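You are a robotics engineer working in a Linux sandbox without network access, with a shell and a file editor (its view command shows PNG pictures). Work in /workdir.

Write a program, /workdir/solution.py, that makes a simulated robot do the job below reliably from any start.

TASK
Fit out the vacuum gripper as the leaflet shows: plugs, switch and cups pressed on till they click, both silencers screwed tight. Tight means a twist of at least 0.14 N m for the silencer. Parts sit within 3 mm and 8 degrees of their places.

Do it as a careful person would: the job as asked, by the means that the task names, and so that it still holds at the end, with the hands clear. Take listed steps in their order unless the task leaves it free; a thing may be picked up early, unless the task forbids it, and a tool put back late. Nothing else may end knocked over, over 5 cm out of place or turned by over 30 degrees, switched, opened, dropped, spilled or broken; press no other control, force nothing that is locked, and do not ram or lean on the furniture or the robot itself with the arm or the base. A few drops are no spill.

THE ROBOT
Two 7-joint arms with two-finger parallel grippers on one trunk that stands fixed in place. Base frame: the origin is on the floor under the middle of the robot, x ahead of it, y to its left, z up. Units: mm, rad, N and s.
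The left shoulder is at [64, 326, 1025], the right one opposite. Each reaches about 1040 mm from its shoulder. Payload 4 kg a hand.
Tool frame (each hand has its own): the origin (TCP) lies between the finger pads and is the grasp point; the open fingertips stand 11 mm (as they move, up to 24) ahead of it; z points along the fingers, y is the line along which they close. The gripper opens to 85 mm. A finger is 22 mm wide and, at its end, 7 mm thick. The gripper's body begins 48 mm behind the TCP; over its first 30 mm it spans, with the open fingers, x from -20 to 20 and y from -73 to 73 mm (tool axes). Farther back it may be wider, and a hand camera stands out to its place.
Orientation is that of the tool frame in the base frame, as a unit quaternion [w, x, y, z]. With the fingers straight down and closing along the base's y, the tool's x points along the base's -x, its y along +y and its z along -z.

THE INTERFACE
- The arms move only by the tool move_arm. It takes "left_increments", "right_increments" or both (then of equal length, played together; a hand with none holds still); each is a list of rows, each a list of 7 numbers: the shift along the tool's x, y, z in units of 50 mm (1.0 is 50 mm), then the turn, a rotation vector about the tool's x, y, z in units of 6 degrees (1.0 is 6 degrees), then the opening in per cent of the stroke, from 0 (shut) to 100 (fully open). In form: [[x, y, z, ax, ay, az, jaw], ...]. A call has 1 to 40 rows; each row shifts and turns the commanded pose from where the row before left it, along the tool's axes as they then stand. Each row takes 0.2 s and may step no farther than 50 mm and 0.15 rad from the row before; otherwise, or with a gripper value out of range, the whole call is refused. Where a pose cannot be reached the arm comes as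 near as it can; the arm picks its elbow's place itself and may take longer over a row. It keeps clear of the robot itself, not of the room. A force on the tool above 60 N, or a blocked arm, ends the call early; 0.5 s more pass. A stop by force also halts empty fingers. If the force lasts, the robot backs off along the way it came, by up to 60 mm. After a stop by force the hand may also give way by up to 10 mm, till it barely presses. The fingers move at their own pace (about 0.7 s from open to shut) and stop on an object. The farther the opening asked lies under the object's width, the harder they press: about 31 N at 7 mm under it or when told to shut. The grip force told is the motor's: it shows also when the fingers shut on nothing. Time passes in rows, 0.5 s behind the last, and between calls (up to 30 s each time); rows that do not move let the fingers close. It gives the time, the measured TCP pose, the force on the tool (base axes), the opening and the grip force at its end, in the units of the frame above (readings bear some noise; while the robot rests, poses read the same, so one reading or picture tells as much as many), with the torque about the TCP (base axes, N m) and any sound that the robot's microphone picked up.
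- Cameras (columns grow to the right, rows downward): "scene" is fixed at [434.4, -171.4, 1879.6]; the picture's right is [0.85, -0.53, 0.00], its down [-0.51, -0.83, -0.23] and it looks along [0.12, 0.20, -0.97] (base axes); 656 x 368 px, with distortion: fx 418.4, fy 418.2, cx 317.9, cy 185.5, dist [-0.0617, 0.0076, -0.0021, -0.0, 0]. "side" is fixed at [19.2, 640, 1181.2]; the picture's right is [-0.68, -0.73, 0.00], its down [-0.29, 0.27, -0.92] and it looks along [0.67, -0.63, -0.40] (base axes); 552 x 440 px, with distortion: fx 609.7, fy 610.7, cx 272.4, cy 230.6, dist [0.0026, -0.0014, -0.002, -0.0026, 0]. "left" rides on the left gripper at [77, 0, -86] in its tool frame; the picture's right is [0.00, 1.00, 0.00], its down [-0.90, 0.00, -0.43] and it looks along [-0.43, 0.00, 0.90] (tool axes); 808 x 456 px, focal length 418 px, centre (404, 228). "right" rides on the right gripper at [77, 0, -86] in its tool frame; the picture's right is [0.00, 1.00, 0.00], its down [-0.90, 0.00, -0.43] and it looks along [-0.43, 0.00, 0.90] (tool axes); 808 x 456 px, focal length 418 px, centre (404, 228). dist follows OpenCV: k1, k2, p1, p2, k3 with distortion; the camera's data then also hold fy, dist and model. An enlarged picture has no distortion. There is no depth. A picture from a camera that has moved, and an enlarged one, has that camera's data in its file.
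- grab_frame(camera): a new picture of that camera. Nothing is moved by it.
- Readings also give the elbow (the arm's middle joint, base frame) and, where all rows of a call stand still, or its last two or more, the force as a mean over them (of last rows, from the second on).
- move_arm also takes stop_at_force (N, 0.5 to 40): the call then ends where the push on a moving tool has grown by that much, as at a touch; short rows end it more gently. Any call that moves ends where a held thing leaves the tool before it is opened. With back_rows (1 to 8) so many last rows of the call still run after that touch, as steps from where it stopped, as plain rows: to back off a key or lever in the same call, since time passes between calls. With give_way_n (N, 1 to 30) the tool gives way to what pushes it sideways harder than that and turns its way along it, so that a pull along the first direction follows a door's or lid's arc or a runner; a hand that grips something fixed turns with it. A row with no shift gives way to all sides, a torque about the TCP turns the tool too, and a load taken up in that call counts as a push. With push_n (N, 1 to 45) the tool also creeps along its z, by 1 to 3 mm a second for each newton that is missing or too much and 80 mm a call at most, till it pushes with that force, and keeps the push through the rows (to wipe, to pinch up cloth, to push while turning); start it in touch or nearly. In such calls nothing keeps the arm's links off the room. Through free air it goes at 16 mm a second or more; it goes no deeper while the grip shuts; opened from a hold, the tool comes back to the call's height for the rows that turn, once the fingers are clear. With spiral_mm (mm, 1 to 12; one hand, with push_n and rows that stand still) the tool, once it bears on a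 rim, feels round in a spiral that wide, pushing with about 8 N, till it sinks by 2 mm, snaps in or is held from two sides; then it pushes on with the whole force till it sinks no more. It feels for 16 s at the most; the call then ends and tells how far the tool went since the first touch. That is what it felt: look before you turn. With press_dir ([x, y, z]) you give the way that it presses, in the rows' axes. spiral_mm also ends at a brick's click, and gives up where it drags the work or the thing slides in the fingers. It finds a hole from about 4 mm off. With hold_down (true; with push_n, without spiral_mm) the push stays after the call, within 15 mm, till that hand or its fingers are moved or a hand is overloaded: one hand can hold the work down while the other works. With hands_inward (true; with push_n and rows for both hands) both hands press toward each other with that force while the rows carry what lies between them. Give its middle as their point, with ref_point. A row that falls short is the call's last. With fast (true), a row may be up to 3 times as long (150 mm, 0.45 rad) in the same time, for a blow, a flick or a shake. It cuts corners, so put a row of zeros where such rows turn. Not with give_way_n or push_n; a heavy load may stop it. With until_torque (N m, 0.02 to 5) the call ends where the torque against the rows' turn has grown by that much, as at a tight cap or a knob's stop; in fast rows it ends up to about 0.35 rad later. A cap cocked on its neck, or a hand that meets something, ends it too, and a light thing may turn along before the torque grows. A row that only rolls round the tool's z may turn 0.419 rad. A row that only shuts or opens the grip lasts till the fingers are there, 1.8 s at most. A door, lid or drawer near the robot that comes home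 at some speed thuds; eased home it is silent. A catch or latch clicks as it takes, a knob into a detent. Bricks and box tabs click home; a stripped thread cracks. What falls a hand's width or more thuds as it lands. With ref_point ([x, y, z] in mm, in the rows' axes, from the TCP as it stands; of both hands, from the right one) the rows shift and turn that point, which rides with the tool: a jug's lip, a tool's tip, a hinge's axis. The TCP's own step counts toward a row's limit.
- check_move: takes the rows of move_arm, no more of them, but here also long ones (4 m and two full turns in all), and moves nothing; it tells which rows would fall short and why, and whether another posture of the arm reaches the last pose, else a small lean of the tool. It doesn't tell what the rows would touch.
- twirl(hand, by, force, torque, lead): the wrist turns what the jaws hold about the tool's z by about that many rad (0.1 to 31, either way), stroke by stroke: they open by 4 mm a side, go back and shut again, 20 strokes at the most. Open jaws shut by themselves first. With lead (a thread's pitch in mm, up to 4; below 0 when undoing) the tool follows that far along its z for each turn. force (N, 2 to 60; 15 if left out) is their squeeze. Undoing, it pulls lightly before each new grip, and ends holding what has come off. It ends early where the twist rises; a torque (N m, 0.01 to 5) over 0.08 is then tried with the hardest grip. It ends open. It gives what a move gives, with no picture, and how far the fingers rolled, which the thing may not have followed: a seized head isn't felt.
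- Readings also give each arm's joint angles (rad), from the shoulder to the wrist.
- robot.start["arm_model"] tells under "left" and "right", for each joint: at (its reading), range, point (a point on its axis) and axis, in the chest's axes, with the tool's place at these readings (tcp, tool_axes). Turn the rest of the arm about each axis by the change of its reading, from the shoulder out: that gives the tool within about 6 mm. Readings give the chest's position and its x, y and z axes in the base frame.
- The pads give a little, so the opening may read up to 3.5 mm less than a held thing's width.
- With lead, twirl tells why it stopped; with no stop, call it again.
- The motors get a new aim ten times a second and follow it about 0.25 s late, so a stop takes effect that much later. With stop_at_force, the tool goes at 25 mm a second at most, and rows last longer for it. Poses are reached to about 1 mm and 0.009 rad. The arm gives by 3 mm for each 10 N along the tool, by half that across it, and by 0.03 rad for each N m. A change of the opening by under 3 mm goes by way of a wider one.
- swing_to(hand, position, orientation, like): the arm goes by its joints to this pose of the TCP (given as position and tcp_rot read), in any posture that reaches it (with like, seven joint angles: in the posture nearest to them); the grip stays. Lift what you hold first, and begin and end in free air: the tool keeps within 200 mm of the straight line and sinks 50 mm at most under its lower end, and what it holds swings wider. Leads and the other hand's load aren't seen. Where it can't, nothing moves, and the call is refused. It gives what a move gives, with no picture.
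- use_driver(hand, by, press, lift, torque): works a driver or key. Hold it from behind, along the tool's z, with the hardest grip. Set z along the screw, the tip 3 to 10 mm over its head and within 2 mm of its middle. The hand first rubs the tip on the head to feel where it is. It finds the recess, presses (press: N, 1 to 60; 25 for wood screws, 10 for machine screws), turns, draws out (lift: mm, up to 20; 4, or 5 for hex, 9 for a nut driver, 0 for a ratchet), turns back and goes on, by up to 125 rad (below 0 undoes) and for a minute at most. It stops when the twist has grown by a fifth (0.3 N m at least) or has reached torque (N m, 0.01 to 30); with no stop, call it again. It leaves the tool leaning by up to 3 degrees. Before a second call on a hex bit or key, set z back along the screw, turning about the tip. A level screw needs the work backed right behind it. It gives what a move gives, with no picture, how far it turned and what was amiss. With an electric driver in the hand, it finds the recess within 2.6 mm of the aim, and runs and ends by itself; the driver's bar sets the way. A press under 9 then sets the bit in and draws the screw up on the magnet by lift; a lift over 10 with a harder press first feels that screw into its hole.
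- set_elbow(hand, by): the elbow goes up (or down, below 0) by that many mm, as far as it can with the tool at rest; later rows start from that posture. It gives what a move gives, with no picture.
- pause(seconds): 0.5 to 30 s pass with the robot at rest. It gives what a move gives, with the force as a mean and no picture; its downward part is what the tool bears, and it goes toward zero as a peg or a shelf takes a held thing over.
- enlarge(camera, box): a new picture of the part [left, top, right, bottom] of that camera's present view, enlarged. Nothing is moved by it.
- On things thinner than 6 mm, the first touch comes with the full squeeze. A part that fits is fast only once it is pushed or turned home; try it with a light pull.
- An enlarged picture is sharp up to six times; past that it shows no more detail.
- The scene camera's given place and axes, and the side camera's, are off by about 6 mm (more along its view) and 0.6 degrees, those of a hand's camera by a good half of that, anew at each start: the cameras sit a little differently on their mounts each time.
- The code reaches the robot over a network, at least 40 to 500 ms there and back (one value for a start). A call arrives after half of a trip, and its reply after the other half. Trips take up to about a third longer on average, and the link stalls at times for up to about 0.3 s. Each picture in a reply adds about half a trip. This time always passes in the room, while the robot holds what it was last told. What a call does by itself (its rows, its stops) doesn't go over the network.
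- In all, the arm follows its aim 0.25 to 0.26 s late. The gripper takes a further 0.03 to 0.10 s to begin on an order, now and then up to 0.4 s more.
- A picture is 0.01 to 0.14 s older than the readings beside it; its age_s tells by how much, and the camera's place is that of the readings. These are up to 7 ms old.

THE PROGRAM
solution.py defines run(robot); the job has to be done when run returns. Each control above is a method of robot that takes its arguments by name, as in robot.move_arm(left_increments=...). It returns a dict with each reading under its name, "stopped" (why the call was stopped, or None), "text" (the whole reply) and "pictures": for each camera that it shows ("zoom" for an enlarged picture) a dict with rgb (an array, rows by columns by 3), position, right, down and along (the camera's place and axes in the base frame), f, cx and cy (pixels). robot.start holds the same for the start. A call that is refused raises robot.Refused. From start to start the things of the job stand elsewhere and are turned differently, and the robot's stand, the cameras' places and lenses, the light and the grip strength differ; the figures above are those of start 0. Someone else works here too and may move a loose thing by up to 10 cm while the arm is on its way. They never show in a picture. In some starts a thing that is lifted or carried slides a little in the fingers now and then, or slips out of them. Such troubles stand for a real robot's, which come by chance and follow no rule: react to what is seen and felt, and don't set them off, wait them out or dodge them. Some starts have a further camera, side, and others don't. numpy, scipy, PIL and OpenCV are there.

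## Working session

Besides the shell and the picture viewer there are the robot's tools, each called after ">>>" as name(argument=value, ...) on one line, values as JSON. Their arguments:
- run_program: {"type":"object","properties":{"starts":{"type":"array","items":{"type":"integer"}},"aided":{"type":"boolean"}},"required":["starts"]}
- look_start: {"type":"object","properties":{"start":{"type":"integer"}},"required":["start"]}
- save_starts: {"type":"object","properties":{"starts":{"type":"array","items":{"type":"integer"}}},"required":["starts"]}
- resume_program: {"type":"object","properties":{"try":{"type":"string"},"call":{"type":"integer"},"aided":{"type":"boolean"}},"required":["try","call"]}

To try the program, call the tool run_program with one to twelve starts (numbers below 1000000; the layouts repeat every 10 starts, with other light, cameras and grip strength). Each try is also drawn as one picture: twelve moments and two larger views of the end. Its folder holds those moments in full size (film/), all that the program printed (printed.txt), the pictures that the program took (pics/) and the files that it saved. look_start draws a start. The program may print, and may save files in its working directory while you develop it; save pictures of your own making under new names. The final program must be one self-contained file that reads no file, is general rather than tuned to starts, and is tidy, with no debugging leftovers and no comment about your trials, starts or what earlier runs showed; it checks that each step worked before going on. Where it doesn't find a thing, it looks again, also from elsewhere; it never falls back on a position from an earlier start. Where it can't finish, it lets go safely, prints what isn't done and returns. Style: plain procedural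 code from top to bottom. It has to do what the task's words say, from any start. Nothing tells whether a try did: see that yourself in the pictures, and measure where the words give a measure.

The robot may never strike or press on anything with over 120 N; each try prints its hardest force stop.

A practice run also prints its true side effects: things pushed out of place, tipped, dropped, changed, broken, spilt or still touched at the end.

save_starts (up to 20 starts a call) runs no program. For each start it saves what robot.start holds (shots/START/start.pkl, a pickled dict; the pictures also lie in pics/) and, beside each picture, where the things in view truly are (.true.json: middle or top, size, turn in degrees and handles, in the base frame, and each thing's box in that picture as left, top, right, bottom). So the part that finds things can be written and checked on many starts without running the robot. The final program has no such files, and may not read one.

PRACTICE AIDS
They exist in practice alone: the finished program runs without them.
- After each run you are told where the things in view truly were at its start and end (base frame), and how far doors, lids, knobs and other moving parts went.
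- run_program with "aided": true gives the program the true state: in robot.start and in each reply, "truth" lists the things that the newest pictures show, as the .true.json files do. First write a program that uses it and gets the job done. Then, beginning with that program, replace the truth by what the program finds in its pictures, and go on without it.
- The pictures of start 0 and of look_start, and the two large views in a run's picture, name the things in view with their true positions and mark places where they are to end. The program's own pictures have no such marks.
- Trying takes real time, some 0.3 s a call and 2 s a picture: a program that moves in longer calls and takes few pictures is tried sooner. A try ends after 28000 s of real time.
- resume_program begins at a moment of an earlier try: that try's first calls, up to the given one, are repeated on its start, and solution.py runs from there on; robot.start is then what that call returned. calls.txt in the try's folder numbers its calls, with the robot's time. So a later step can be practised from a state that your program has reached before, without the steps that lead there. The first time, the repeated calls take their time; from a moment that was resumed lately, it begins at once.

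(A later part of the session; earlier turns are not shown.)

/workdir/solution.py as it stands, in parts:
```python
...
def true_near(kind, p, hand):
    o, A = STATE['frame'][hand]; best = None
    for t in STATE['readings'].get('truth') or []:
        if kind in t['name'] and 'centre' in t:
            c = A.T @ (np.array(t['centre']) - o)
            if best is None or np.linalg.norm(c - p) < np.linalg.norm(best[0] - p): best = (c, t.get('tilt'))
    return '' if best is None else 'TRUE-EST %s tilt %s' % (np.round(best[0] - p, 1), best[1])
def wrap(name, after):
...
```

>>> run_program(starts=[162,164,166,167,169,172], aided=true)

```text
start 162: the program ran to its end; ended at 1083 s after 354 calls; force stops 0; side effects: none; picture: runs/028_start162/film.png
truly, at the start (base frame, mm): spacer sleeve middle [773.0, 308.0, 755.0], turned 21.0 degrees; spacer sleeve middle [542.0, 278.0, 755.0], turned 0.0 degrees; spacer sleeve middle [578.0, -294.0, 755.0], turned 124.0 degrees; spacer sleeve middle [664.0, -442.0, 755.0], turned -94.0 degrees; pump cartridge middle [758.0, 190.0, 772.0], turned -134.0 degrees; locating pin middle [519.0, -12.0, 763.0], turned 87.0 degrees; pump cartridge middle [616.0, 344.0, 766.0], turned 85.0 degrees; locating pin middle [601.0, 264.0, 763.0], turned 90.0 degrees; suction cup middle [605.0, 57.0, 757.0], turned 75.0 degrees; suction cup middle [620.0, -65.0, 757.0], turned -116.0 degrees; suction cup middle [720.0, -415.0, 757.0], turned 77.0 degrees; suction cup middle [542.0, -177.0, 757.0], turned 38.0 degrees; silencer middle [539.0, 70.0, 762.0], turned 49.0 degrees; blanking plug middle [629.0, 8.0, 755.0], turned 95.0 degrees; silencer middle [805.0, -366.0, 762.0], turned 57.0 degrees; blanking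 plug middle [612.0, -379.0, 755.0], turned 6.0 degrees
truly, at the end (base frame, mm): spacer sleeve middle [773.0, 308.0, 755.0], turned 21.0 degrees; spacer sleeve middle [542.0, 278.0, 755.0], turned 0.0 degrees; spacer sleeve middle [578.0, -294.0, 755.0], turned 124.0 degrees; spacer sleeve middle [664.0, -442.0, 755.0], turned -94.0 degrees; pump cartridge middle [758.0, 190.0, 772.0], turned -134.0 degrees; locating pin middle [558.0, -113.0, 763.0], turned 65.0 degrees; pump cartridge middle [616.0, 344.0, 766.0], turned 85.0 degrees; locating pin middle [601.0, 264.0, 763.0], turned 90.0 degrees; suction cup middle [605.0, 57.0, 757.0], turned 75.0 degrees; suction cup middle [620.0, -65.0, 757.0], turned -116.0 degrees; suction cup middle [720.0, -415.0, 757.0], turned 77.0 degrees; suction cup middle [542.0, -177.0, 757.0], turned 38.0 degrees; silencer middle [539.0, 70.0, 762.0], turned 49.0 degrees; blanking plug middle [559.0, -16.0, 755.0], turned 83.0 degrees; silencer middle [558.0, -76.0, 762.0], turned 26.0 degrees; blanking plug middle [612.0, -379.0, 755.0], turned 6.0 degrees
pin fetched (0, -53)
plug fetched (0, 64)
silencer fetched (0, 68)
Not done: plug, plug, switch, pin, pin, cartridge, cartridge, silencer, silencer, sleeve, sleeve, sleeve, sleeve, cup, cup, cup, cup
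cpu 233 calls 352 views 86 t 1083 {'SLID': 1, '>> things': 10}

start 164: the program ran to its end; ended at 806 s after 331 calls; force stops 0; side effects: none; picture: runs/028_start164/film.png
truly, at the start (base frame, mm): spacer sleeve middle [712.0, -186.0, 755.0], turned -2.0 degrees; spacer sleeve middle [889.0, -466.0, 755.0], turned -61.0 degrees; spacer sleeve middle [535.0, -736.0, 755.0], turned 28.0 degrees; spacer sleeve middle [442.0, -532.0, 755.0], turned 22.0 degrees; pump cartridge middle [544.0, -423.0, 766.0], turned -10.0 degrees; locating pin middle [766.0, -463.0, 763.0], turned -2.0 degrees; pump cartridge middle [565.0, -328.0, 766.0], turned -59.0 degrees; locating pin middle [792.0, -373.0, 769.0], turned 106.0 degrees; suction cup middle [646.0, -305.0, 757.0], turned -70.0 degrees; suction cup middle [501.0, -510.0, 757.0], turned -149.0 degrees; suction cup middle [408.0, -837.0, 757.0], turned 21.0 degrees; suction cup middle [387.0, -573.0, 757.0], turned 47.0 degrees; silencer middle [783.0, -280.0, 762.0], turned 144.0 degrees; blanking plug middle [435.0, -469.0, 755.0], turned -85.0 degrees; silencer middle [514.0, -847.0, 762.0], turned -109.0 degrees; blanking plug middle [327.0, -527.0, 755.0], turned -95.0 degrees
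truly, at the end (base frame, mm): spacer sleeve middle [712.0, -186.0, 755.0], turned -2.0 degrees; spacer sleeve middle [889.0, -466.0, 755.0], turned -61.0 degrees; spacer sleeve middle [535.0, -736.0, 755.0], turned 28.0 degrees; spacer sleeve middle [442.0, -532.0, 755.0], turned 22.0 degrees; pump cartridge middle [544.0, -423.0, 766.0], turned -10.0 degrees; locating pin middle [315.0, -815.0, 763.0], turned -80.0 degrees; pump cartridge middle [565.0, -328.0, 766.0], turned -59.0 degrees; locating pin middle [792.0, -373.0, 769.0], turned 106.0 degrees; suction cup middle [646.0, -305.0, 757.0], turned -70.0 degrees; suction cup middle [501.0, -510.0, 757.0], turned -149.0 degrees; suction cup middle [408.0, -837.0, 757.0], turned 21.0 degrees; suction cup middle [605.0, -361.0, 755.0], turned -144.0 degrees; silencer middle [783.0, -280.0, 762.0], turned 144.0 degrees; blanking plug middle [435.0, -469.0, 755.0], turned -85.0 degrees; silencer middle [514.0, -847.0, 762.0], turned -109.0 degrees; blanking plug middle [327.0, -527.0, 755.0], turned -95.0 degrees
pin fetched (0, -53)
cup fetched (0, -45)
switch fetched (0, 64)
Not done: plug, plug, switch, pin, pin, cartridge, cartridge, silencer, silencer, sleeve, sleeve, sleeve, sleeve, cup, cup, cup, cup
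cpu 165 calls 331 views 82 t 806 {'>> things': 10}

start 166: the program ran to its end; ended at 814 s after 303 calls; force stops 0; side effects: none; picture: runs/028_start166/film.png
truly, at the start (base frame, mm): spacer sleeve middle [430.0, -438.0, 755.0], turned 99.0 degrees; spacer sleeve middle [535.0, -274.0, 755.0], turned 158.0 degrees; spacer sleeve middle [368.0, -856.0, 755.0], turned -126.0 degrees; spacer sleeve middle [343.0, -756.0, 755.0], turned -83.0 degrees; pump cartridge middle [731.0, -439.0, 766.0], turned 113.0 degrees; locating pin middle [510.0, -680.0, 763.0], turned -133.0 degrees; pump cartridge middle [282.0, -478.0, 766.0], turned 38.0 degrees; locating pin middle [385.0, -414.0, 763.0], turned -3.0 degrees; suction cup middle [638.0, -352.0, 757.0], turned 29.0 degrees; suction cup middle [483.0, -327.0, 757.0], turned 10.0 degrees; suction cup middle [74.0, -818.0, 757.0], turned 128.0 degrees; suction cup middle [383.0, -499.0, 757.0], turned 77.0 degrees; silencer middle [645.0, -453.0, 762.0], turned -87.0 degrees; blanking plug middle [249.0, -503.0, 755.0], turned 0.0 degrees; silencer middle [301.0, -896.0, 762.0], turned 21.0 degrees; blanking plug middle [253.0, -649.0, 755.0], turned 86.0 degrees
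truly, at the end (base frame, mm): spacer sleeve middle [641.0, -547.0, 755.0], turned 78.0 degrees; spacer sleeve middle [535.0, -274.0, 755.0], turned 158.0 degrees; spacer sleeve middle [368.0, -856.0, 755.0], turned -126.0 degrees; spacer sleeve middle [343.0, -756.0, 755.0], turned -83.0 degrees; pump cartridge middle [731.0, -439.0, 766.0], turned 113.0 degrees; locating pin middle [510.0, -680.0, 763.0], turned -133.0 degrees; pump cartridge middle [282.0, -478.0, 766.0], turned 38.0 degrees; locating pin middle [515.0, -716.0, 746.0], turned 132.0 degrees; suction cup middle [638.0, -352.0, 757.0], turned 29.0 degrees; suction cup middle [483.0, -327.0, 757.0], turned 10.0 degrees; suction cup middle [74.0, -818.0, 757.0], turned 128.0 degrees; suction cup middle [383.0, -499.0, 757.0], turned 77.0 degrees; silencer middle [645.0, -453.0, 762.0], turned -87.0 degrees; blanking plug middle [200.0, -903.0, 755.0], turned -49.0 degrees; silencer middle [301.0, -896.0, 762.0], turned 21.0 degrees; blanking plug middle [253.0, -649.0, 755.0], turned 86.0 degrees
pin fetched (0, -49)
sleeve fetched (0, -45)
plug fetched (0, -45)
Not done: plug, plug, switch, pin, pin, cartridge, cartridge, silencer, silencer, sleeve, sleeve, sleeve, sleeve, cup, cup, cup, cup
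cpu 187 calls 302 views 79 t 814 {'LOST': 1, 'SLID': 1, 'FAILED': 1, '>> things': 9}

start 167: the program ran to its end; ended at 977 s after 342 calls; force stops 0; side effects: none; picture: runs/028_start167/film.png
truly, at the start (base frame, mm): spacer sleeve middle [637.0, -200.0, 755.0], turned 45.0 degrees; spacer sleeve middle [465.0, -279.0, 755.0], turned 9.0 degrees; spacer sleeve middle [376.0, -555.0, 755.0], turned -179.0 degrees; spacer sleeve middle [173.0, -715.0, 755.0], turned -156.0 degrees; pump cartridge middle [599.0, -374.0, 766.0], turned 159.0 degrees; locating pin middle [391.0, -484.0, 763.0], turned 117.0 degrees; pump cartridge middle [390.0, -409.0, 766.0], turned -23.0 degrees; locating pin middle [826.0, -350.0, 763.0], turned -10.0 degrees; suction cup middle [446.0, -395.0, 757.0], turned -123.0 degrees; suction cup middle [583.0, -244.0, 757.0], turned 123.0 degrees; suction cup middle [472.0, -704.0, 757.0], turned -11.0 degrees; suction cup middle [328.0, -398.0, 757.0], turned -80.0 degrees; silencer middle [646.0, -125.0, 762.0], turned 117.0 degrees; blanking plug middle [366.0, -803.0, 755.0], turned -42.0 degrees; silencer middle [237.0, -587.0, 762.0], turned -46.0 degrees; blanking plug middle [295.0, -859.0, 755.0], turned 145.0 degrees
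truly, at the end (base frame, mm): spacer sleeve middle [637.0, -200.0, 755.0], turned 45.0 degrees; spacer sleeve middle [465.0, -279.0, 755.0], turned 9.0 degrees; spacer sleeve middle [434.0, -784.0, 755.0], turned 145.0 degrees; spacer sleeve middle [173.0, -715.0, 755.0], turned -156.0 degrees; pump cartridge middle [599.0, -374.0, 766.0], turned 159.0 degrees; locating pin middle [391.0, -484.0, 763.0], turned 117.0 degrees; pump cartridge middle [390.0, -409.0, 766.0], turned -23.0 degrees; locating pin middle [281.0, -854.0, 763.0], turned 118.0 degrees; suction cup middle [446.0, -395.0, 757.0], turned -123.0 degrees; suction cup middle [583.0, -244.0, 757.0], turned 123.0 degrees; suction cup middle [472.0, -704.0, 757.0], turned -11.0 degrees; suction cup middle [328.0, -398.0, 757.0], turned -80.0 degrees; silencer middle [646.0, -125.0, 762.0], turned 117.0 degrees; blanking plug middle [366.0, -803.0, 755.0], turned -42.0 degrees; silencer middle [237.0, -587.0, 762.0], turned -46.0 degrees; blanking plug middle [588.0, -630.0, 755.0], turned 10.0 degrees
plug fetched (0, -49)
pin fetched (0, -49)
sleeve fetched (0, -45)
Not done: plug, plug, switch, pin, pin, cartridge, cartridge, silencer, silencer, sleeve, sleeve, sleeve, sleeve, cup, cup, cup, cup
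cpu 160 calls 339 views 92 t 977 {'>> things': 11}

start 169: the program ran to its end; ended at 695 s after 272 calls; force stops 0; side effects: none; picture: runs/028_start169/film.png
truly, at the start (base frame, mm): spacer sleeve middle [649.0, -611.0, 755.0], turned -99.0 degrees; spacer sleeve middle [743.0, -194.0, 755.0], turned 33.0 degrees; spacer sleeve middle [341.0, -475.0, 755.0], turned 142.0 degrees; spacer sleeve middle [358.0, -853.0, 755.0], turned 7.0 degrees; pump cartridge middle [857.0, -303.0, 766.0], turned 76.0 degrees; locating pin middle [550.0, -370.0, 763.0], turned 102.0 degrees; pump cartridge middle [782.0, -401.0, 766.0], turned 78.0 degrees; locating pin middle [581.0, -345.0, 763.0], turned 44.0 degrees; suction cup middle [653.0, -198.0, 757.0], turned -80.0 degrees; suction cup middle [442.0, -445.0, 757.0], turned -116.0 degrees; suction cup middle [395.0, -505.0, 757.0], turned -58.0 degrees; suction cup middle [478.0, -345.0, 757.0], turned -10.0 degrees; silencer middle [666.0, -123.0, 762.0], turned -55.0 degrees; blanking plug middle [475.0, -692.0, 755.0], turned 164.0 degrees; silencer middle [311.0, -586.0, 762.0], turned -117.0 degrees; blanking plug middle [624.0, -405.0, 755.0], turned -88.0 degrees
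truly, at the end (base frame, mm): spacer sleeve middle [649.0, -611.0, 755.0], turned -99.0 degrees; spacer sleeve middle [743.0, -194.0, 755.0], turned 33.0 degrees; spacer sleeve middle [341.0, -475.0, 755.0], turned 142.0 degrees; spacer sleeve middle [358.0, -853.0, 755.0], turned 7.0 degrees; pump cartridge middle [440.0, -698.0, 747.0], turned 124.0 degrees; locating pin middle [550.0, -370.0, 763.0], turned 102.0 degrees; pump cartridge middle [782.0, -401.0, 766.0], turned 78.0 degrees; locating pin middle [581.0, -345.0, 763.0], turned 44.0 degrees; suction cup middle [653.0, -198.0, 757.0], turned -80.0 degrees; suction cup middle [442.0, -445.0, 757.0], turned -116.0 degrees; suction cup middle [598.0, -262.0, 757.0], turned -23.0 degrees; suction cup middle [478.0, -345.0, 757.0], turned -10.0 degrees; silencer middle [666.0, -123.0, 762.0], turned -55.0 degrees; blanking plug middle [466.0, -642.0, 748.0], turned -5.0 degrees; silencer middle [311.0, -586.0, 762.0], turned -117.0 degrees; blanking plug middle [624.0, -405.0, 755.0], turned -88.0 degrees
cartridge not found
switch fetched (1, -49)
cup fetched (0, -53)
Not done: plug, plug, switch, pin, pin, cartridge, cartridge, silencer, silencer, sleeve, sleeve, sleeve, sleeve, cup, cup, cup, cup
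cpu 116 calls 272 views 71 t 695 {'LOST': 1, 'FAILED': 1, '>> things': 7}

start 172: the program ran to its end; ended at 1209 s after 446 calls; force stops 1, the hardest at 63 N; side effects: none; picture: runs/028_start172/film.png
truly, at the start (base frame, mm): spacer sleeve middle [773.0, 308.0, 755.0], turned 21.0 degrees; spacer sleeve middle [542.0, 278.0, 755.0], turned 0.0 degrees; spacer sleeve middle [578.0, -294.0, 755.0], turned 124.0 degrees; spacer sleeve middle [664.0, -442.0, 755.0], turned -94.0 degrees; pump cartridge middle [757.0, 190.0, 772.0], turned -134.0 degrees; locating pin middle [519.0, -12.0, 763.0], turned 87.0 degrees; pump cartridge middle [616.0, 344.0, 766.0], turned 85.0 degrees; locating pin middle [601.0, 265.0, 763.0], turned 90.0 degrees; suction cup middle [605.0, 57.0, 757.0], turned 75.0 degrees; suction cup middle [620.0, -65.0, 757.0], turned -116.0 degrees; suction cup middle [720.0, -415.0, 757.0], turned 77.0 degrees; suction cup middle [542.0, -177.0, 757.0], turned 38.0 degrees; silencer middle [538.0, 70.0, 762.0], turned 49.0 degrees; blanking plug middle [629.0, 9.0, 755.0], turned 95.0 degrees; silencer middle [805.0, -366.0, 762.0], turned 57.0 degrees; blanking plug middle [612.0, -378.0, 755.0], turned 6.0 degrees
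truly, at the end (base frame, mm): spacer sleeve middle [559.0, -95.0, 755.0], turned -59.0 degrees; spacer sleeve middle [542.0, 278.0, 755.0], turned 0.0 degrees; spacer sleeve middle [578.0, -294.0, 755.0], turned 124.0 degrees; spacer sleeve middle [664.0, -442.0, 755.0], turned -94.0 degrees; pump cartridge middle [757.0, 190.0, 772.0], turned -134.0 degrees; locating pin middle [561.0, -15.0, 763.0], turned 1.0 degrees; pump cartridge middle [616.0, 344.0, 766.0], turned 85.0 degrees; locating pin middle [601.0, 265.0, 763.0], turned 90.0 degrees; suction cup middle [605.0, 57.0, 757.0], turned 75.0 degrees; suction cup middle [529.0, -554.0, 757.0], turned 124.0 degrees; suction cup middle [720.0, -415.0, 757.0], turned 77.0 degrees; suction cup middle [542.0, -177.0, 757.0], turned 38.0 degrees; silencer middle [538.0, 70.0, 762.0], turned 49.0 degrees; blanking plug middle [629.0, 9.0, 755.0], turned 95.0 degrees; silencer middle [805.0, -366.0, 762.0], turned 57.0 degrees; blanking plug middle [612.0, -378.0, 755.0], turned 6.0 degrees
sleeve fetched (0, -53)
pin fetched (0, 64)
Not done: plug, plug, switch, pin, pin, cartridge, cartridge, silencer, silencer, sleeve, sleeve, sleeve, sleeve, cup, cup, cup, cup
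cpu 277 calls 445 views 110 t 1209 {'FAILED': 6, '>> things': 15}
```

```bash
cd /workdir && cp w/solution_v7.py solution.py; for s in 162 164 166 167 169 172; do echo == $s; grep -n 'TEST\|FAILED\|LOST\|SLID\|>> found\|stopped.*force\|NEIGH' runs/028_start$s/trace.txt | sed 's/array//g; s/TRUE-EST/T/g; s/  */ /g; s/\[ /[/g; s/>> //' | cut -c1-170; done
```

```text
== 162
51:TEST park pin [464. -197. -50.] right (0, -53)
55:found True pin [-22.9 -200.2 -50. ] score 0.17 sight 4.69 T [-1.7 -0.4 0.1] tilt 0
58:found True pin [-22.4 -199.5 -50. ] score 0.78 sight 1.00 T [-2.1 -1.1 0.1] tilt 0
111:TEST fetch [463.21 -196.75 -50. ] ('right', (0, -53), (8.173830639079526), [([-179., -0., 135.])])
118:found True pin [463.5 -196.8 -50. ] score 0.69 sight 1.00 T [-1. 0.2 0.1] tilt 0
121:found True pin [465.3 -196.8 -50. ] score 0.76 sight 1.00 T [-2.9 0.2 0.1] tilt 0
135:TEST park plug [519. -198. -50.] right (0, 64)
141:found True plug [-43.8 -89.8 -50. ] score 0.88 sight 1.00 T [-0.8 -0.8 0.1] tilt 0
144:found True plug [-43.8 -90. -50. ] score 0.87 sight 1.00 T [-0.7 -0.6 0.1] tilt 0
200:TEST fetch [521.94 -197.53 -50. ] ('left', (0, 64), (11.844549856265868), [([-145., -39., 12.]), ([-255., 149., 136.])])
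206:found True plug [521.7 -197.6 -50. ] score 0.80 sight 1.00 T [-2.3 -0.5 0.6] tilt 0
210:found True plug [521.5 -196.9 -50. ] score 0.80 sight 1.00 T [-2.1 -1.2 0.6] tilt 0
226:TEST park silencer [491. -196. -50.] right (0, 64)
231:found True silencer [331. 86.1 -50. ] score 0.85 sight 0.95 T [-1.6 -0.7 0.1] tilt 0
234:found True silencer [330.8 85.4 -50. ] score 0.85 sight 1.00 T [-1.4 -0. 0.1] tilt 0
246:hold n90 0.44 T [-1.3 -0.5 0.6] tilt 1 SLID 0.70 [-1.6 0. 0.8] turn 0.0 T [-1.3 -0.5 2.3] tilt 1
292:TEST fetch [490.08 -197.23 -50. ] ('left', (0, 68), (11.31987956015368), [([-191., -110., 15.]), ([-275., 58., 137.])])
298:found True silencer [490.4 -196.7 -50. ] score 0.81 sight 1.00 T [-2. -0.4 0.6] tilt 0
302:found True silencer [490.3 -196.5 -50. ] score 0.77 sight 1.00 T [-1.9 -0.6 0.6] tilt 0
317:TEST look left
321:TEST look left
== 164
35:TEST park pin [458. -204. -50.] right (0, -53)
39:found True pin [-148.6 49.2 -50. ] score 0.20 sight 2.19 T [0.5 0.4 0.3] tilt 0
42:found True pin [-148.5 49.1 -50. ] score 0.75 sight 0.97 T [0.3 0.5 0.3] tilt 0
94:TEST fetch [458.29 -205.17 -50. ] ('right', (0, -53), (6.137944416732497), [([-0., 40., 30.]), ([-101., 116., 139.])])
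98:found True pin [458.6 -205.5 -50. ] score 0.43 sight 1.00 T [0. 0.6 0.3] tilt 0
102:found True pin [458. -204.9 -50. ] score 0.72 sight 1.00 T [0.6 0.1 0.3] tilt 0
116:TEST park cup [489. -194. -50.] right (0, -49)
122:found True cup [197.2 -141.6 -50. ] score 0.72 sight 1.00 T [0.5 1.1 0.3] tilt 0
125:found True cup [195.3 -143.4 -50. ] score 0.75 sight 1.00 T [2.4 2.9 0.3] tilt 0
182:TEST fetch [488.9 -190.29 -50. ] ('right', (0, -45), (6.418681604696159), [([-0., 35., 35.]), ([-104., 115., 138.])])
186:found True cup [489.4 -190.7 -50. ] score 0.75 sight 1.00 T [0.3 1.4 0.3] tilt 0
190:found True cup [488.7 -192.5 -50. ] score 0.76 sight 1.00 T [1. 3.2 0.3] tilt 0
204:TEST park switch [485. -210. -50.] right (0, 64)
208:found True switch [342.2 -115.8 -50. ] score 0.25 sight 1.00 
211:found True switch [342.7 -115. -50. ] score 0.20 sight 1.00 
264:TEST fetch [484.76 -210.99 -50. ] ('right', (0, 64), (11.104879963644695), [([-106., 106., 12.]), ([-112., 153., 134.])])
268:found True switch [484. -210.5 -50. ] score 0.61 sight 0.95 
272:found True switch [484.6 -211.1 -50. ] score 0.14 sight 1.00 
292:TEST look right
297:TEST look right
== 166
33:TEST park pin [496. -205. -50.] right (0, -49)
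37:found True pin [-114.5 -154.6 -50. ] score 0.08 sight 3.35 T [0.9 -0.5 0.1] tilt 0
40:found True pin [-114.7 -154.9 -50. ] score 0.75 sight 1.00 T [1. -0.2 0.1] tilt 0
91:TEST fetch [495.72 -204.49 -50. ] ('right', (0, -49), (5.009070971507805), [([0., 38., 33.]), ([-71., 166., 134.])])
95:found True pin [495.8 -204.2 -50. ] score 0.52 sight 1.00 T [0.1 -0.5 0.1] tilt 0
99:found True pin [495.8 -205.5 -50. ] score 0.70 sight 1.00 T [0.1 0.8 0.1] tilt 0
106:TRAVEL FAILED
108:LOST pin
109:TEST park sleeve [455. -206. -50.] right (0, -49)
113:found True sleeve [-129.1 -106.6 -50. ] score 0.70 sight 1.00 T [0.6 0.3 0.1] tilt 0
116:found True sleeve [-128.5 -105.8 -50. ] score 0.71 sight 1.00 T [-0. -0.5 0.1] tilt 0
160:TEST fetch [454.21 -205.22 -50. ] ('right', (0, -45), (6.511811689404449), [([0., 35., 35.]), ([-70., 157., 135.])])
164:found True sleeve [454.3 -205.5 -50. ] score 0.80 sight 1.00 T [0.6 -0.6 0.1] tilt 0
168:found True sleeve [454.7 -206.1 -50. ] score 0.72 sight 1.00 T [0.2 0. 0.1] tilt 0
182:TEST park plug [515. -198. -50.] right (0, -49)
187:found True plug [44.1 -188.2 -50. ] score 0.72 sight 1.00 T [1.4 -0.2 0.1] tilt 0
190:found True plug [41.8 -189.6 -50. ] score 0.88 sight 1.00 T [3.7 1.2 0.1] tilt 0
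200:hold n90 0.25 T [-0.1 2.6 -1.2] tilt 0 SLID 0.78 [1.3 -0. 1.1] turn 0.0 T [-0.1 2.6 0.6] tilt 0
242:TEST fetch [515.12 -195.26 -50. ] ('right', (0, -45), (5.076143952500344), [([-0., 35., 35.]), ([-73., 167., 134.])])
246:found True plug [515.1 -196.1 -50. ] score 0.74 sight 1.00 T [-0.2 0.6 0.1] tilt 0
250:found True plug [514.9 -198.5 -50. ] score 0.89 sight 1.00 T [0.1 3. 0.1] tilt 0
267:TEST look right
272:TEST look right
== 167
59:TEST park plug [475. -211. -50.] right (0, -49)
63:found True plug [415. 95.1 -50. ] score 0.67 sight 0.37 T [-1.9 0.4 0.5] tilt 0
66:found True plug [417.8 93.5 -50. ] score 0.84 sight 1.00 T [-4.7 1.9 0.5] tilt 0
116:TEST fetch [475.05 -206.78 -50. ] ('right', (0, -49), (5.339010866710157), [([-40., 150., 135.])])
120:found True plug [474.6 -208.6 -50. ] score 0.73 sight 1.00 T [-1. 2.7 0.5] tilt 0
123:found True plug [475.6 -210.2 -50. ] score 0.84 sight 1.00 T [-2. 4.4 0.5] tilt 0
138:TEST park pin [486. -206. -50.] right (0, -49)
142:found True pin [-323. 112. -50.] score 0.48 sight 0.45 T [0.7 -0.3 0.5] tilt 0
145:found True pin [-322.1 111.9 -50. ] score 0.69 sight 1.00 T [-0.2 -0.3 0.5] tilt 0
196:TEST fetch [487.31 -204.8 -50. ] ('right', (0, -49), (4.674530507816962), [([-40., 150., 135.])])
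200:found True pin [487.4 -205.8 -50. ] score 0.48 sight 1.00 T [-1.1 1.4 0.5] tilt 0
203:found True pin [487.6 -205.3 -50. ] score 0.74 sight 1.00 T [-1.3 0.9 0.5] tilt 0
216:TEST park sleeve [492. -204. -50.] right (0, -49)
220:found True sleeve [141.1 -62.8 -50. ] score 0.81 sight 1.00 T [-0.4 0.8 0.5] tilt 0
224:found True sleeve [140.2 -64.3 -50. ] score 0.70 sight 0.96 T [0.5 2.3 0.5] tilt 0
276:TEST fetch [491.67 -202.49 -50. ] ('right', (0, -45), (7.044776915310168), [([-35., 130., 135.])])
280:found True sleeve [492.1 -203.9 -50. ] score 0.71 sight 1.00 T [-0.8 1.6 0.5] tilt 0
283:found True sleeve [493. -204.8 -50. ] score 0.86 sight 1.00 T [-1.7 2.5 0.5] tilt 0
299:TEST look right
304:TEST look right
== 169
34:TEST park cartridge [461. -198. -50.] right (0, -49)
38:found True cartridge [-376.3 50.4 -50. ] score 0.16 sight 2.69 T [0.7 0.4 -0. ] tilt 0
41:found True cartridge [-377. 52.4 -50. ] score 0.89 sight 1.00 T [1.4 -1.7 -0. ] tilt 0
49:TRAVEL FAILED
51:LOST cartridge
80:TEST not found
81:TEST park switch [461. -203. -50.] right (1, -49)
85:found True switch [348.7 -116.6 -50. ] score 0.63 sight 1.00 
89:found True switch [347.6 -117.2 -50. ] score 0.10 sight 1.00 
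135:TEST fetch [460.36 -201.67 -50. ] ('right', (1, -49), (5.665363733893743), [([-0., 38., 33.]), ([-87., 129., 138.])])
139:found True switch [460.4 -202.4 -50. ] score 0.54 sight 1.00 
143:found True switch [459.7 -200.9 -50. ] score 0.12 sight 1.00 
160:TEST park cup [481. -208. -50.] right (0, -53)
164:found True cup [92.9 -134.6 -50. ] score 0.12 sight 1.00 T [0.9 1.3 -0. ] tilt 0
167:found True cup [93.9 -133. -50. ] score 0.75 sight 0.59 T [-0.1 -0.2 -0. ] tilt 0
212:TEST fetch [480.66 -208.69 -50. ] ('right', (0, -53), (6.152143702259469), [([0., 40., 30.]), ([-85., 136., 137.])])
216:found True cup [480.9 -209.9 -50. ] score 0.75 sight 1.00 T [0.5 1.5 -0. ] tilt 0
220:found True cup [480.6 -210.2 -50. ] score 0.78 sight 1.00 T [0.7 1.8 -0. ] tilt 0
238:TEST look right
243:TEST look right
== 172
49:TEST park sleeve [452. -197. -50.] right (0, -49)
53:found True sleeve [-343.1 53.1 -50. ] score 0.14 sight 4.79 T [-0.9 0.1 -0.2] tilt 0
56:found True sleeve [-343. 52.9 -50. ] score 0.81 sight 1.00 T [-0.9 0.2 -0.2] tilt 0
106:TEST fetch [453.86 -196.38 -50. ] ('right', (0, -53), (6.675520736903868), [([-179., -0., 135.])])
110:found True sleeve [453.7 -196.6 -50. ] score 0.81 sight 1.00 T [-0.8 0.2 -0.2] tilt 0
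113:found True sleeve [454.1 -196.9 -50. ] score 0.80 sight 1.00 T [-1.2 0.5 -0.2] tilt 0
128:TEST park pin [494. -208. -50.] right (0, 64)
133:found True pin [-23.1 -200.2 -50. ] score 0.52 sight 1.00 T [-1.1 -0.9 -0.2] tilt 0
136:found True pin [-22.9 -200.5 -50. ] score 0.70 sight 1.00 T [-1.2 -0.6 -0.2] tilt 0
196:TEST fetch [494.77 -207.82 -50. ] ('left', (0, 64), (10.425052767336986), [([-213., -57., 15.]), ([-191., -38., 136.])])
201:found True pin [494.7 -207.5 -50. ] score 0.62 sight 1.00 T [0. -0.7 -0.1] tilt 0
205:found True pin [494.3 -207.6 -50. ] score 0.75 sight 1.00 T [0.5 -0.6 -0.1] tilt 0
219:TEST park cup [518. -191. -50.] right (0, 64)
223: #241 t667.1 sw r [405.6 -186.1 195.1] y100 l14 op 70.1 g3 dq [-0.37 -0.4 0.09 -0.42 0.16 1.63 0.13] {'stopped': 'stopped (right hand): the force on the tool passed i
227:found True cup [30.2 -100. -50. ] score 0.96 sight 1.00 T [-1.3 -0.1 -0.2] tilt 0
230:found True cup [30.1 -100.2 -50. ] score 0.89 sight 1.00 T [-1.1 0.1 -0.2] tilt 0
288:TEST fetch [519.03 -191.26 -50. ] ('right', (0, 64), (11.844888948443677), [([-150., 0., 12.]), ([-170., 44., 123.])])
293:TRAVEL FAILED
294:PICK FAILED
335:TEST fetch [518.81 -191.13 -50. ] ('right', (0, 64), (11.782925655049814), [([-150., 0., 12.]), ([-170., 44., 123.])])
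340:TRAVEL FAILED
341:PICK FAILED
382:TEST fetch [518.82 -191.2 -50. ] ('right', (0, 64), (11.798363528648482), [([-150., 0., 12.]), ([-170., 44., 123.])])
387:TRAVEL FAILED
388:PICK FAILED
392:TEST look right
398:TEST look left
```

```bash
cd /workdir && sed -n '186,226p;286,298p' runs/028_start172/trace.txt | cut -c1-330; echo; sed -n '186,204p' runs/028_start164/trace.txt | cut -c1-250
```

```text
  view 52 call 206
>> things 13 views; missing {} lea[-63 165]:0.90 lef[-219  -14]:0.84 rig[235 -40]:0.71 cup[  30 -100]:0.93 cup[ -92 -115]:0.92 cup[ 142 -178]:0.89 cup[380   0]:0.88 plu[-44 -90]:0.85 car[-379 -104]:0.80 plu[ 343 -108]:0.80 swi[236  89]:0.64 car[-225   37]:0.62 sle[  60 -160]:0.85 sle[ 258 -142]:0.84 sil[-105 -181]:0.84 sle[-313 
  #207 t554.0 sw r [ 287.6 -210.7   73.1] y72 l15 op 24.2 g0  dq [ 0.02 -0.    0.02  0.   -0.01 -0.02  0.01]  
  view 53 call 209
  #210 t557.2 sw r [ 270.5 -184.9  194.9] y63 l29 op 24.2 g0  dq [ 0.02 -0.    0.03 -0.   -0.01 -0.01  0.02]  
  #211 t561.9 sw r [ 446.  -345.4  458.1] y64 l22 op 24.2 g0  dq [ 0.02  0.01  0.02 -0.01  0.01  0.01 -0.  ]  
  #212 t563.5 sw r [ 467.5 -300.5  344.3] y64 l6 op 24.2 g0  dq [ 0.02 -0.    0.03  0.   -0.01 -0.    0.01]  
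  #213 t568.9 sw l [ 284.5 -166.2   88. ] y56 l16 op 85.4 g0  dq [-0.02  0.   -0.05 -0.    0.04 -0.03 -0.01]  
  view 54 call 215
>> things 15 views; missing {} lea[-63 165]:0.90 lef[-219  -14]:0.84 rig[235 -40]:0.71 cup[  30 -100]:0.93 cup[ -92 -115]:0.92 cup[ 142 -178]:0.89 cup[380   0]:0.88 plu[-44 -90]:0.85 car[-379 -104]:0.80 plu[ 343 -108]:0.78 swi[236  89]:0.64 car[-225   37]:0.62 sle[  60 -160]:0.85 sil[-105 -181]:0.84 sle[407 -56]:0.84 sle[-313 -1
>> TEST fetch [ 494.77 -207.82  -50.  ] ('left', (0, 64), (10.425052767336986), [array([-213.,  -57.,   15.]), array([-191.,  -38.,  136.])])
  #216 t587.0 mo l [ 284.3 -165.9   88.4] y56 l16 op 23.8 g0  F [-0.4 -0.   0.1] T [ 0.   -0.01  0.04]  
  #217 t588.4 sw l [ 291.6 -155.9  208.3] y44 l23 op 24.2 g0  dq [-0.02 -0.   -0.04 -0.    0.04 -0.02 -0.01]  
  #218 t595.3 sw l [ 292.8 -249.3  120.3] y15 l72 op 24.2 g0  dq [-0.03  0.   -0.05 -0.   -0.    0.02  0.04]  
  view 55 call 220
>> found True pin [ 494.7 -207.5  -50. ] score 0.62 sight 1.00 TRUE-EST [ 0.  -0.7 -0.1] tilt 0
  #221 t602.7 mo l [ 269.2 -268.5   -0.2] y15 l64 op 23.3 g0  F [0.7 0.  0.4] T [-0.02 -0.02  0.  ] {'stop_at_force': 8} 
  #222 t609.9 mo l [ 420.3 -227.2  -11.6] y15 l64 op 23.3 g0  F [0.4 0.2 0. ] T [0. 0. 0.] {'stop_at_force': 8} 
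  view 56 call 223
>> found True pin [ 494.3 -207.6  -50. ] score 0.75 sight 1.00 TRUE-EST [ 0.5 -0.6 -0.1] tilt 0
  #224 t614.6 mo l [ 482.8 -211.   -15.4] y15 l64 op 23.6 g0  F [-0.2  0.2  0.5] T [ 0.01  0.04 -0.03] {'stop_at_force': 8} 
  #225 t615.7 mo l [ 482.8 -211.   -15.5] y15 l64 op 11.7 g22  F [-0.2 -0.5 -0.2] T [ 0.   -0.02  0.03]  
  view 57 call 227
  #228 t621.8 mo l [ 271.  -265.6   -1.1] y15 l64 op 11.7 g23  F [-0.2  0.9 -0.3] T [ 0.02 -0.01  0.03]  
  #229 t624.5 mo l [ 292.3 -246.9  120.8] y15 l72 op 11.7 g22  F [-0.   0.4 -0.5] T [0.01 0.   0.01]  
  #230 t629.4 sw l [ -22.9 -171.8  119.8] y77 l64 op 11.7 g22  dq [ 0.01 -0.    0.02  0.    0.01  0.   -0.01]  
  #231 t634.8 mo l [ -23.4 -170.1    3.9] y77 l64 op 11.7 g22  F [-0.   0.1 -0.1] T [-0.01 -0.01 -0.03] {'stop_at_force': 5} 
  view 58 call 233
>> hold n90 0.39 TRUE-EST [-0.6  0.1  0.4] tilt 0
  #234 t638.2 mo l [ -24.  -172.1  -11.9] y77 l64 op 11.7 g23  F [-0.   0.3 -0.7] T [-0.01 -0.01 -0.03] {'stop_at_force': 4} 
  #235 t640.9 mo l [ -23.  -171.3  -15.6] y77 l64 op 11.7 g23  F [ 1.1 -0.6  1.1] T [ 0.   -0.04  0.01] {'stop_at_force': 2.5} {'stopped': 'row 10 (left hand): TOUCH'}
  #236 t642.0 mo l [ -23.  -171.3  -15.6] y77 l64 op 24.2 g0  F [ 0.5  0.5 -0.6] T [ 0.02 -0.05  0.02]  
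  #237 t644.9 mo l [ -21.  -172.9  120.7] y77 l64 op 24.2 g0  F [-0.2  1.1  0.8] T [0.01 0.   0.03]  
>> TEST park cup [ 518. -191.  -50.] right (0, 64)
  #238 t654.4 mo r [ 467.7 -300.2  345.2] y64 l6 op 49.5 g0  F [-1.  -0.4 -0.8] T [-0.01  0.01  0.01]  
  #239 t662.1 sw l [-539.2 -300.7  344.8] y115 l6 op 24.2 g0  dq [ 0.01 -0.    0.02  0.   -0.   -0.    0.01]  
  #240 t663.4 sw r [ 458.1 -319.   404.3] y64 l14 op 49.5 g0  dq [ 0.03 -0.    0.03 -0.    0.    0.    0.  ]  
  #241 t667.1 sw r [ 405.6 -186.1  195.1] y100 l14 op 70.1 g3  dq [-0.37 -0.4   0.09 -0.42  0.16  1.63  0.13]  {'stopped': 'stopped (right hand): the force on the tool passed its limit at 63 N (the readings are from after the stop); t', 'stopped (right hand)': 'the force on the tool passed its limit at 63 N (the readings are fro
  #242 t669.1 sw r [ 405.4 -187.2  291.5] y96 l24 op 49.6 g0  dq [ 0.06 -0.    0.07 -0.   -0.02 -0.    0.02]  
  #243 t674.7 sw r [  37.9 -114.5  121.6] y120 l64 op 49.8 g0  dq [-0.02 -0.   -0.03 -0.   -0.02  0.    0.03]  
  view 59 call 245
  view 77 call 317
>> things 15 views; missing {} lea[-63 165]:0.90 lef[-219  -14]:0.84 rig[235 -40]:0.71 cup[ -92 -115]:0.94 cup[380   0]:0.90 cup[ 142 -178]:0.87 plu[-44 -90]:0.84 car[-379 -104]:0.81 cup[ 519 -191]:0.80 plu[ 343 -108]:0.79 car[-225   37]:0.66 swi[236  89]:0.64 sle[407 -56]:0.85 sle[ 259 -142]:0.83 sle[  60 -160]:0.82 sle[-313 -1
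>> TEST fetch [ 519.03 -191.26  -50.  ] ('right', (0, 64), (11.844888948443677), [array([-150.,    0.,   12.]), array([-170.,   44.,  123.])])
  #318 t871.2 mo r [ 468.  -300.2  344.8] y64 l6 op 49.4 g0  F [-0.3 -0.2 -0.2] T [-0.01  0.    0.01]  
  #319 t876.4 sw l [-539.3 -301.1  344.9] y116 l6 op 24.2 g0  dq [ 0.05 -0.    0.06  0.   -0.   -0.    0.01]  
  #320 t877.9 sw r [ 455.  -327.1  422.4] y64 l18 op 49.4 g0  dq [ 0.04 -0.    0.03  0.    0.   -0.    0.  ]  
  #321 t879.3 sw r [ 435.7 -368.   492.1] y64 l29 op 49.4 g0  dq [ 0.04 -0.    0.02  0.    0.01 -0.   -0.01]  
>> TRAVEL FAILED
>> PICK FAILED
  #322 t884.1 sw r [-264.  -182.1  224.9] y90 l36 op 49.4 g0  dq [ 0.01  0.    0.02 -0.   -0.02 -0.    0.01]  
  view 78 call 324
  #325 t890.3 sw r [ 467.9 -299.9  344.9] y64 l6 op 49.4 g0  dq [ 0.02 -0.    0.03  0.   -0.   -0.01  0.01]  
  #326 t893.8 sw l [-247.8   58.5  236.8] y81 l15 op 24.2 g0  dq [-0.   -0.   -0.03  0.    0.03 -0.   -0.01]  

>> found True cup [ 489.4 -190.7  -50. ] score 0.75 sight 1.00 TRUE-EST [0.3 1.4 0.3] tilt 0
  #209 t498.2 mo r [ 488.8 -137.7   21.9] y90 l-45 op 49.2 g0  F [ 0.5 -0.8 -0.3] T [0.01 0.   0.02] {'stop_at_force': 8} 
  #210 t499.5 mo r [ 490.3 -147.7   12.7] y90 l-45 op 49.2 g0  F [-0.4  0.6 -0.3] T [-0.01 -0.    0.01] {'stop_at_force': 8} 
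  view 54 call 211
>> found True cup [ 488.7 -192.5  -50. ] score 0.76 sight 1.00 TRUE-EST [1.  3.2 0.3] tilt 0
  #212 t500.8 mo r [ 488.8 -149.8   12.5] y90 l-45 op 49.2 g0  F [ 0.1 -0.1 -0.7] T [0.01 0.01 0.01]  
  #213 t503.6 mo r [ 488.4 -177.1  -13.8] y90 l-45 op 49.2 g0  F [-0.1 -0.1 -0.9] T [0.   0.   0.01] {'stop_at_force': 8} 
  #214 t505.1 mo r [ 487.9 -177.3  -13.4] y90 l-45 op 38.5 g41  F [-0.4  0.7  0.8] T [ 0.02  0.02 -0.02]  
  view 55 call 216
  #217 t507.9 mo r [ 489.1 -141.3   21. ] y90 l-45 op 38.5 g41  F [ 1.   0.6 -1.1] T [0.01 0.01 0.02]  
  #218 t511.1 mo r [384.9 -61.6 124.1] y104 l-33 op 38.5 g41  F [0.5 0.8 0.3] T [0.04 0.   0.04]  
  #219 t514.9 sw r [-114.7 -162.9  121.3] y-167 l-45 op 38.5 g41  dq [ 0.    0.    0.01 -0.   -0.01 -0.    0.01]  
  #220 t519.8 mo r [-113.7 -162.6   26.2] y-167 l-45 op 38.5 g41  F [0.5 0.1 0.1] T [-0.03 -0.01  0.  ] {'stop_at_force': 5} {'stopped': 'row 4 (right hand): TOUCH'}
  view 56 call 222
>> hold n90 0.90 TRUE-EST [-3.6  0.2  0.8] tilt 2
  #223 t522.1 mo r [-114.3 -163.    26.2] y-167 l-45 op 38.5 g41  F [ 0.8 -0.6  1.1] T [-0.02 -0.02  0.02] {'stop_at_force': 4} {'stopped': 'row 2 (right hand): TOUCH'}
  #224 t523.1 mo r [-114.2 -163.    26. ] y-167 l-45 op 49.1 g0  F [-0.8  0.4  0.5] T [0.02 0.01 0.02]  
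  #225 t525.3 mo r [-114.7 -164.2  122.2] y-167 l-45 op 49.1 g0  F [ 0.8  0.2 -0.4] T [ 0.01 -0.01 -0.04]  
>> TEST park switch [ 485. -210.  -50.] right (0, 64)
```

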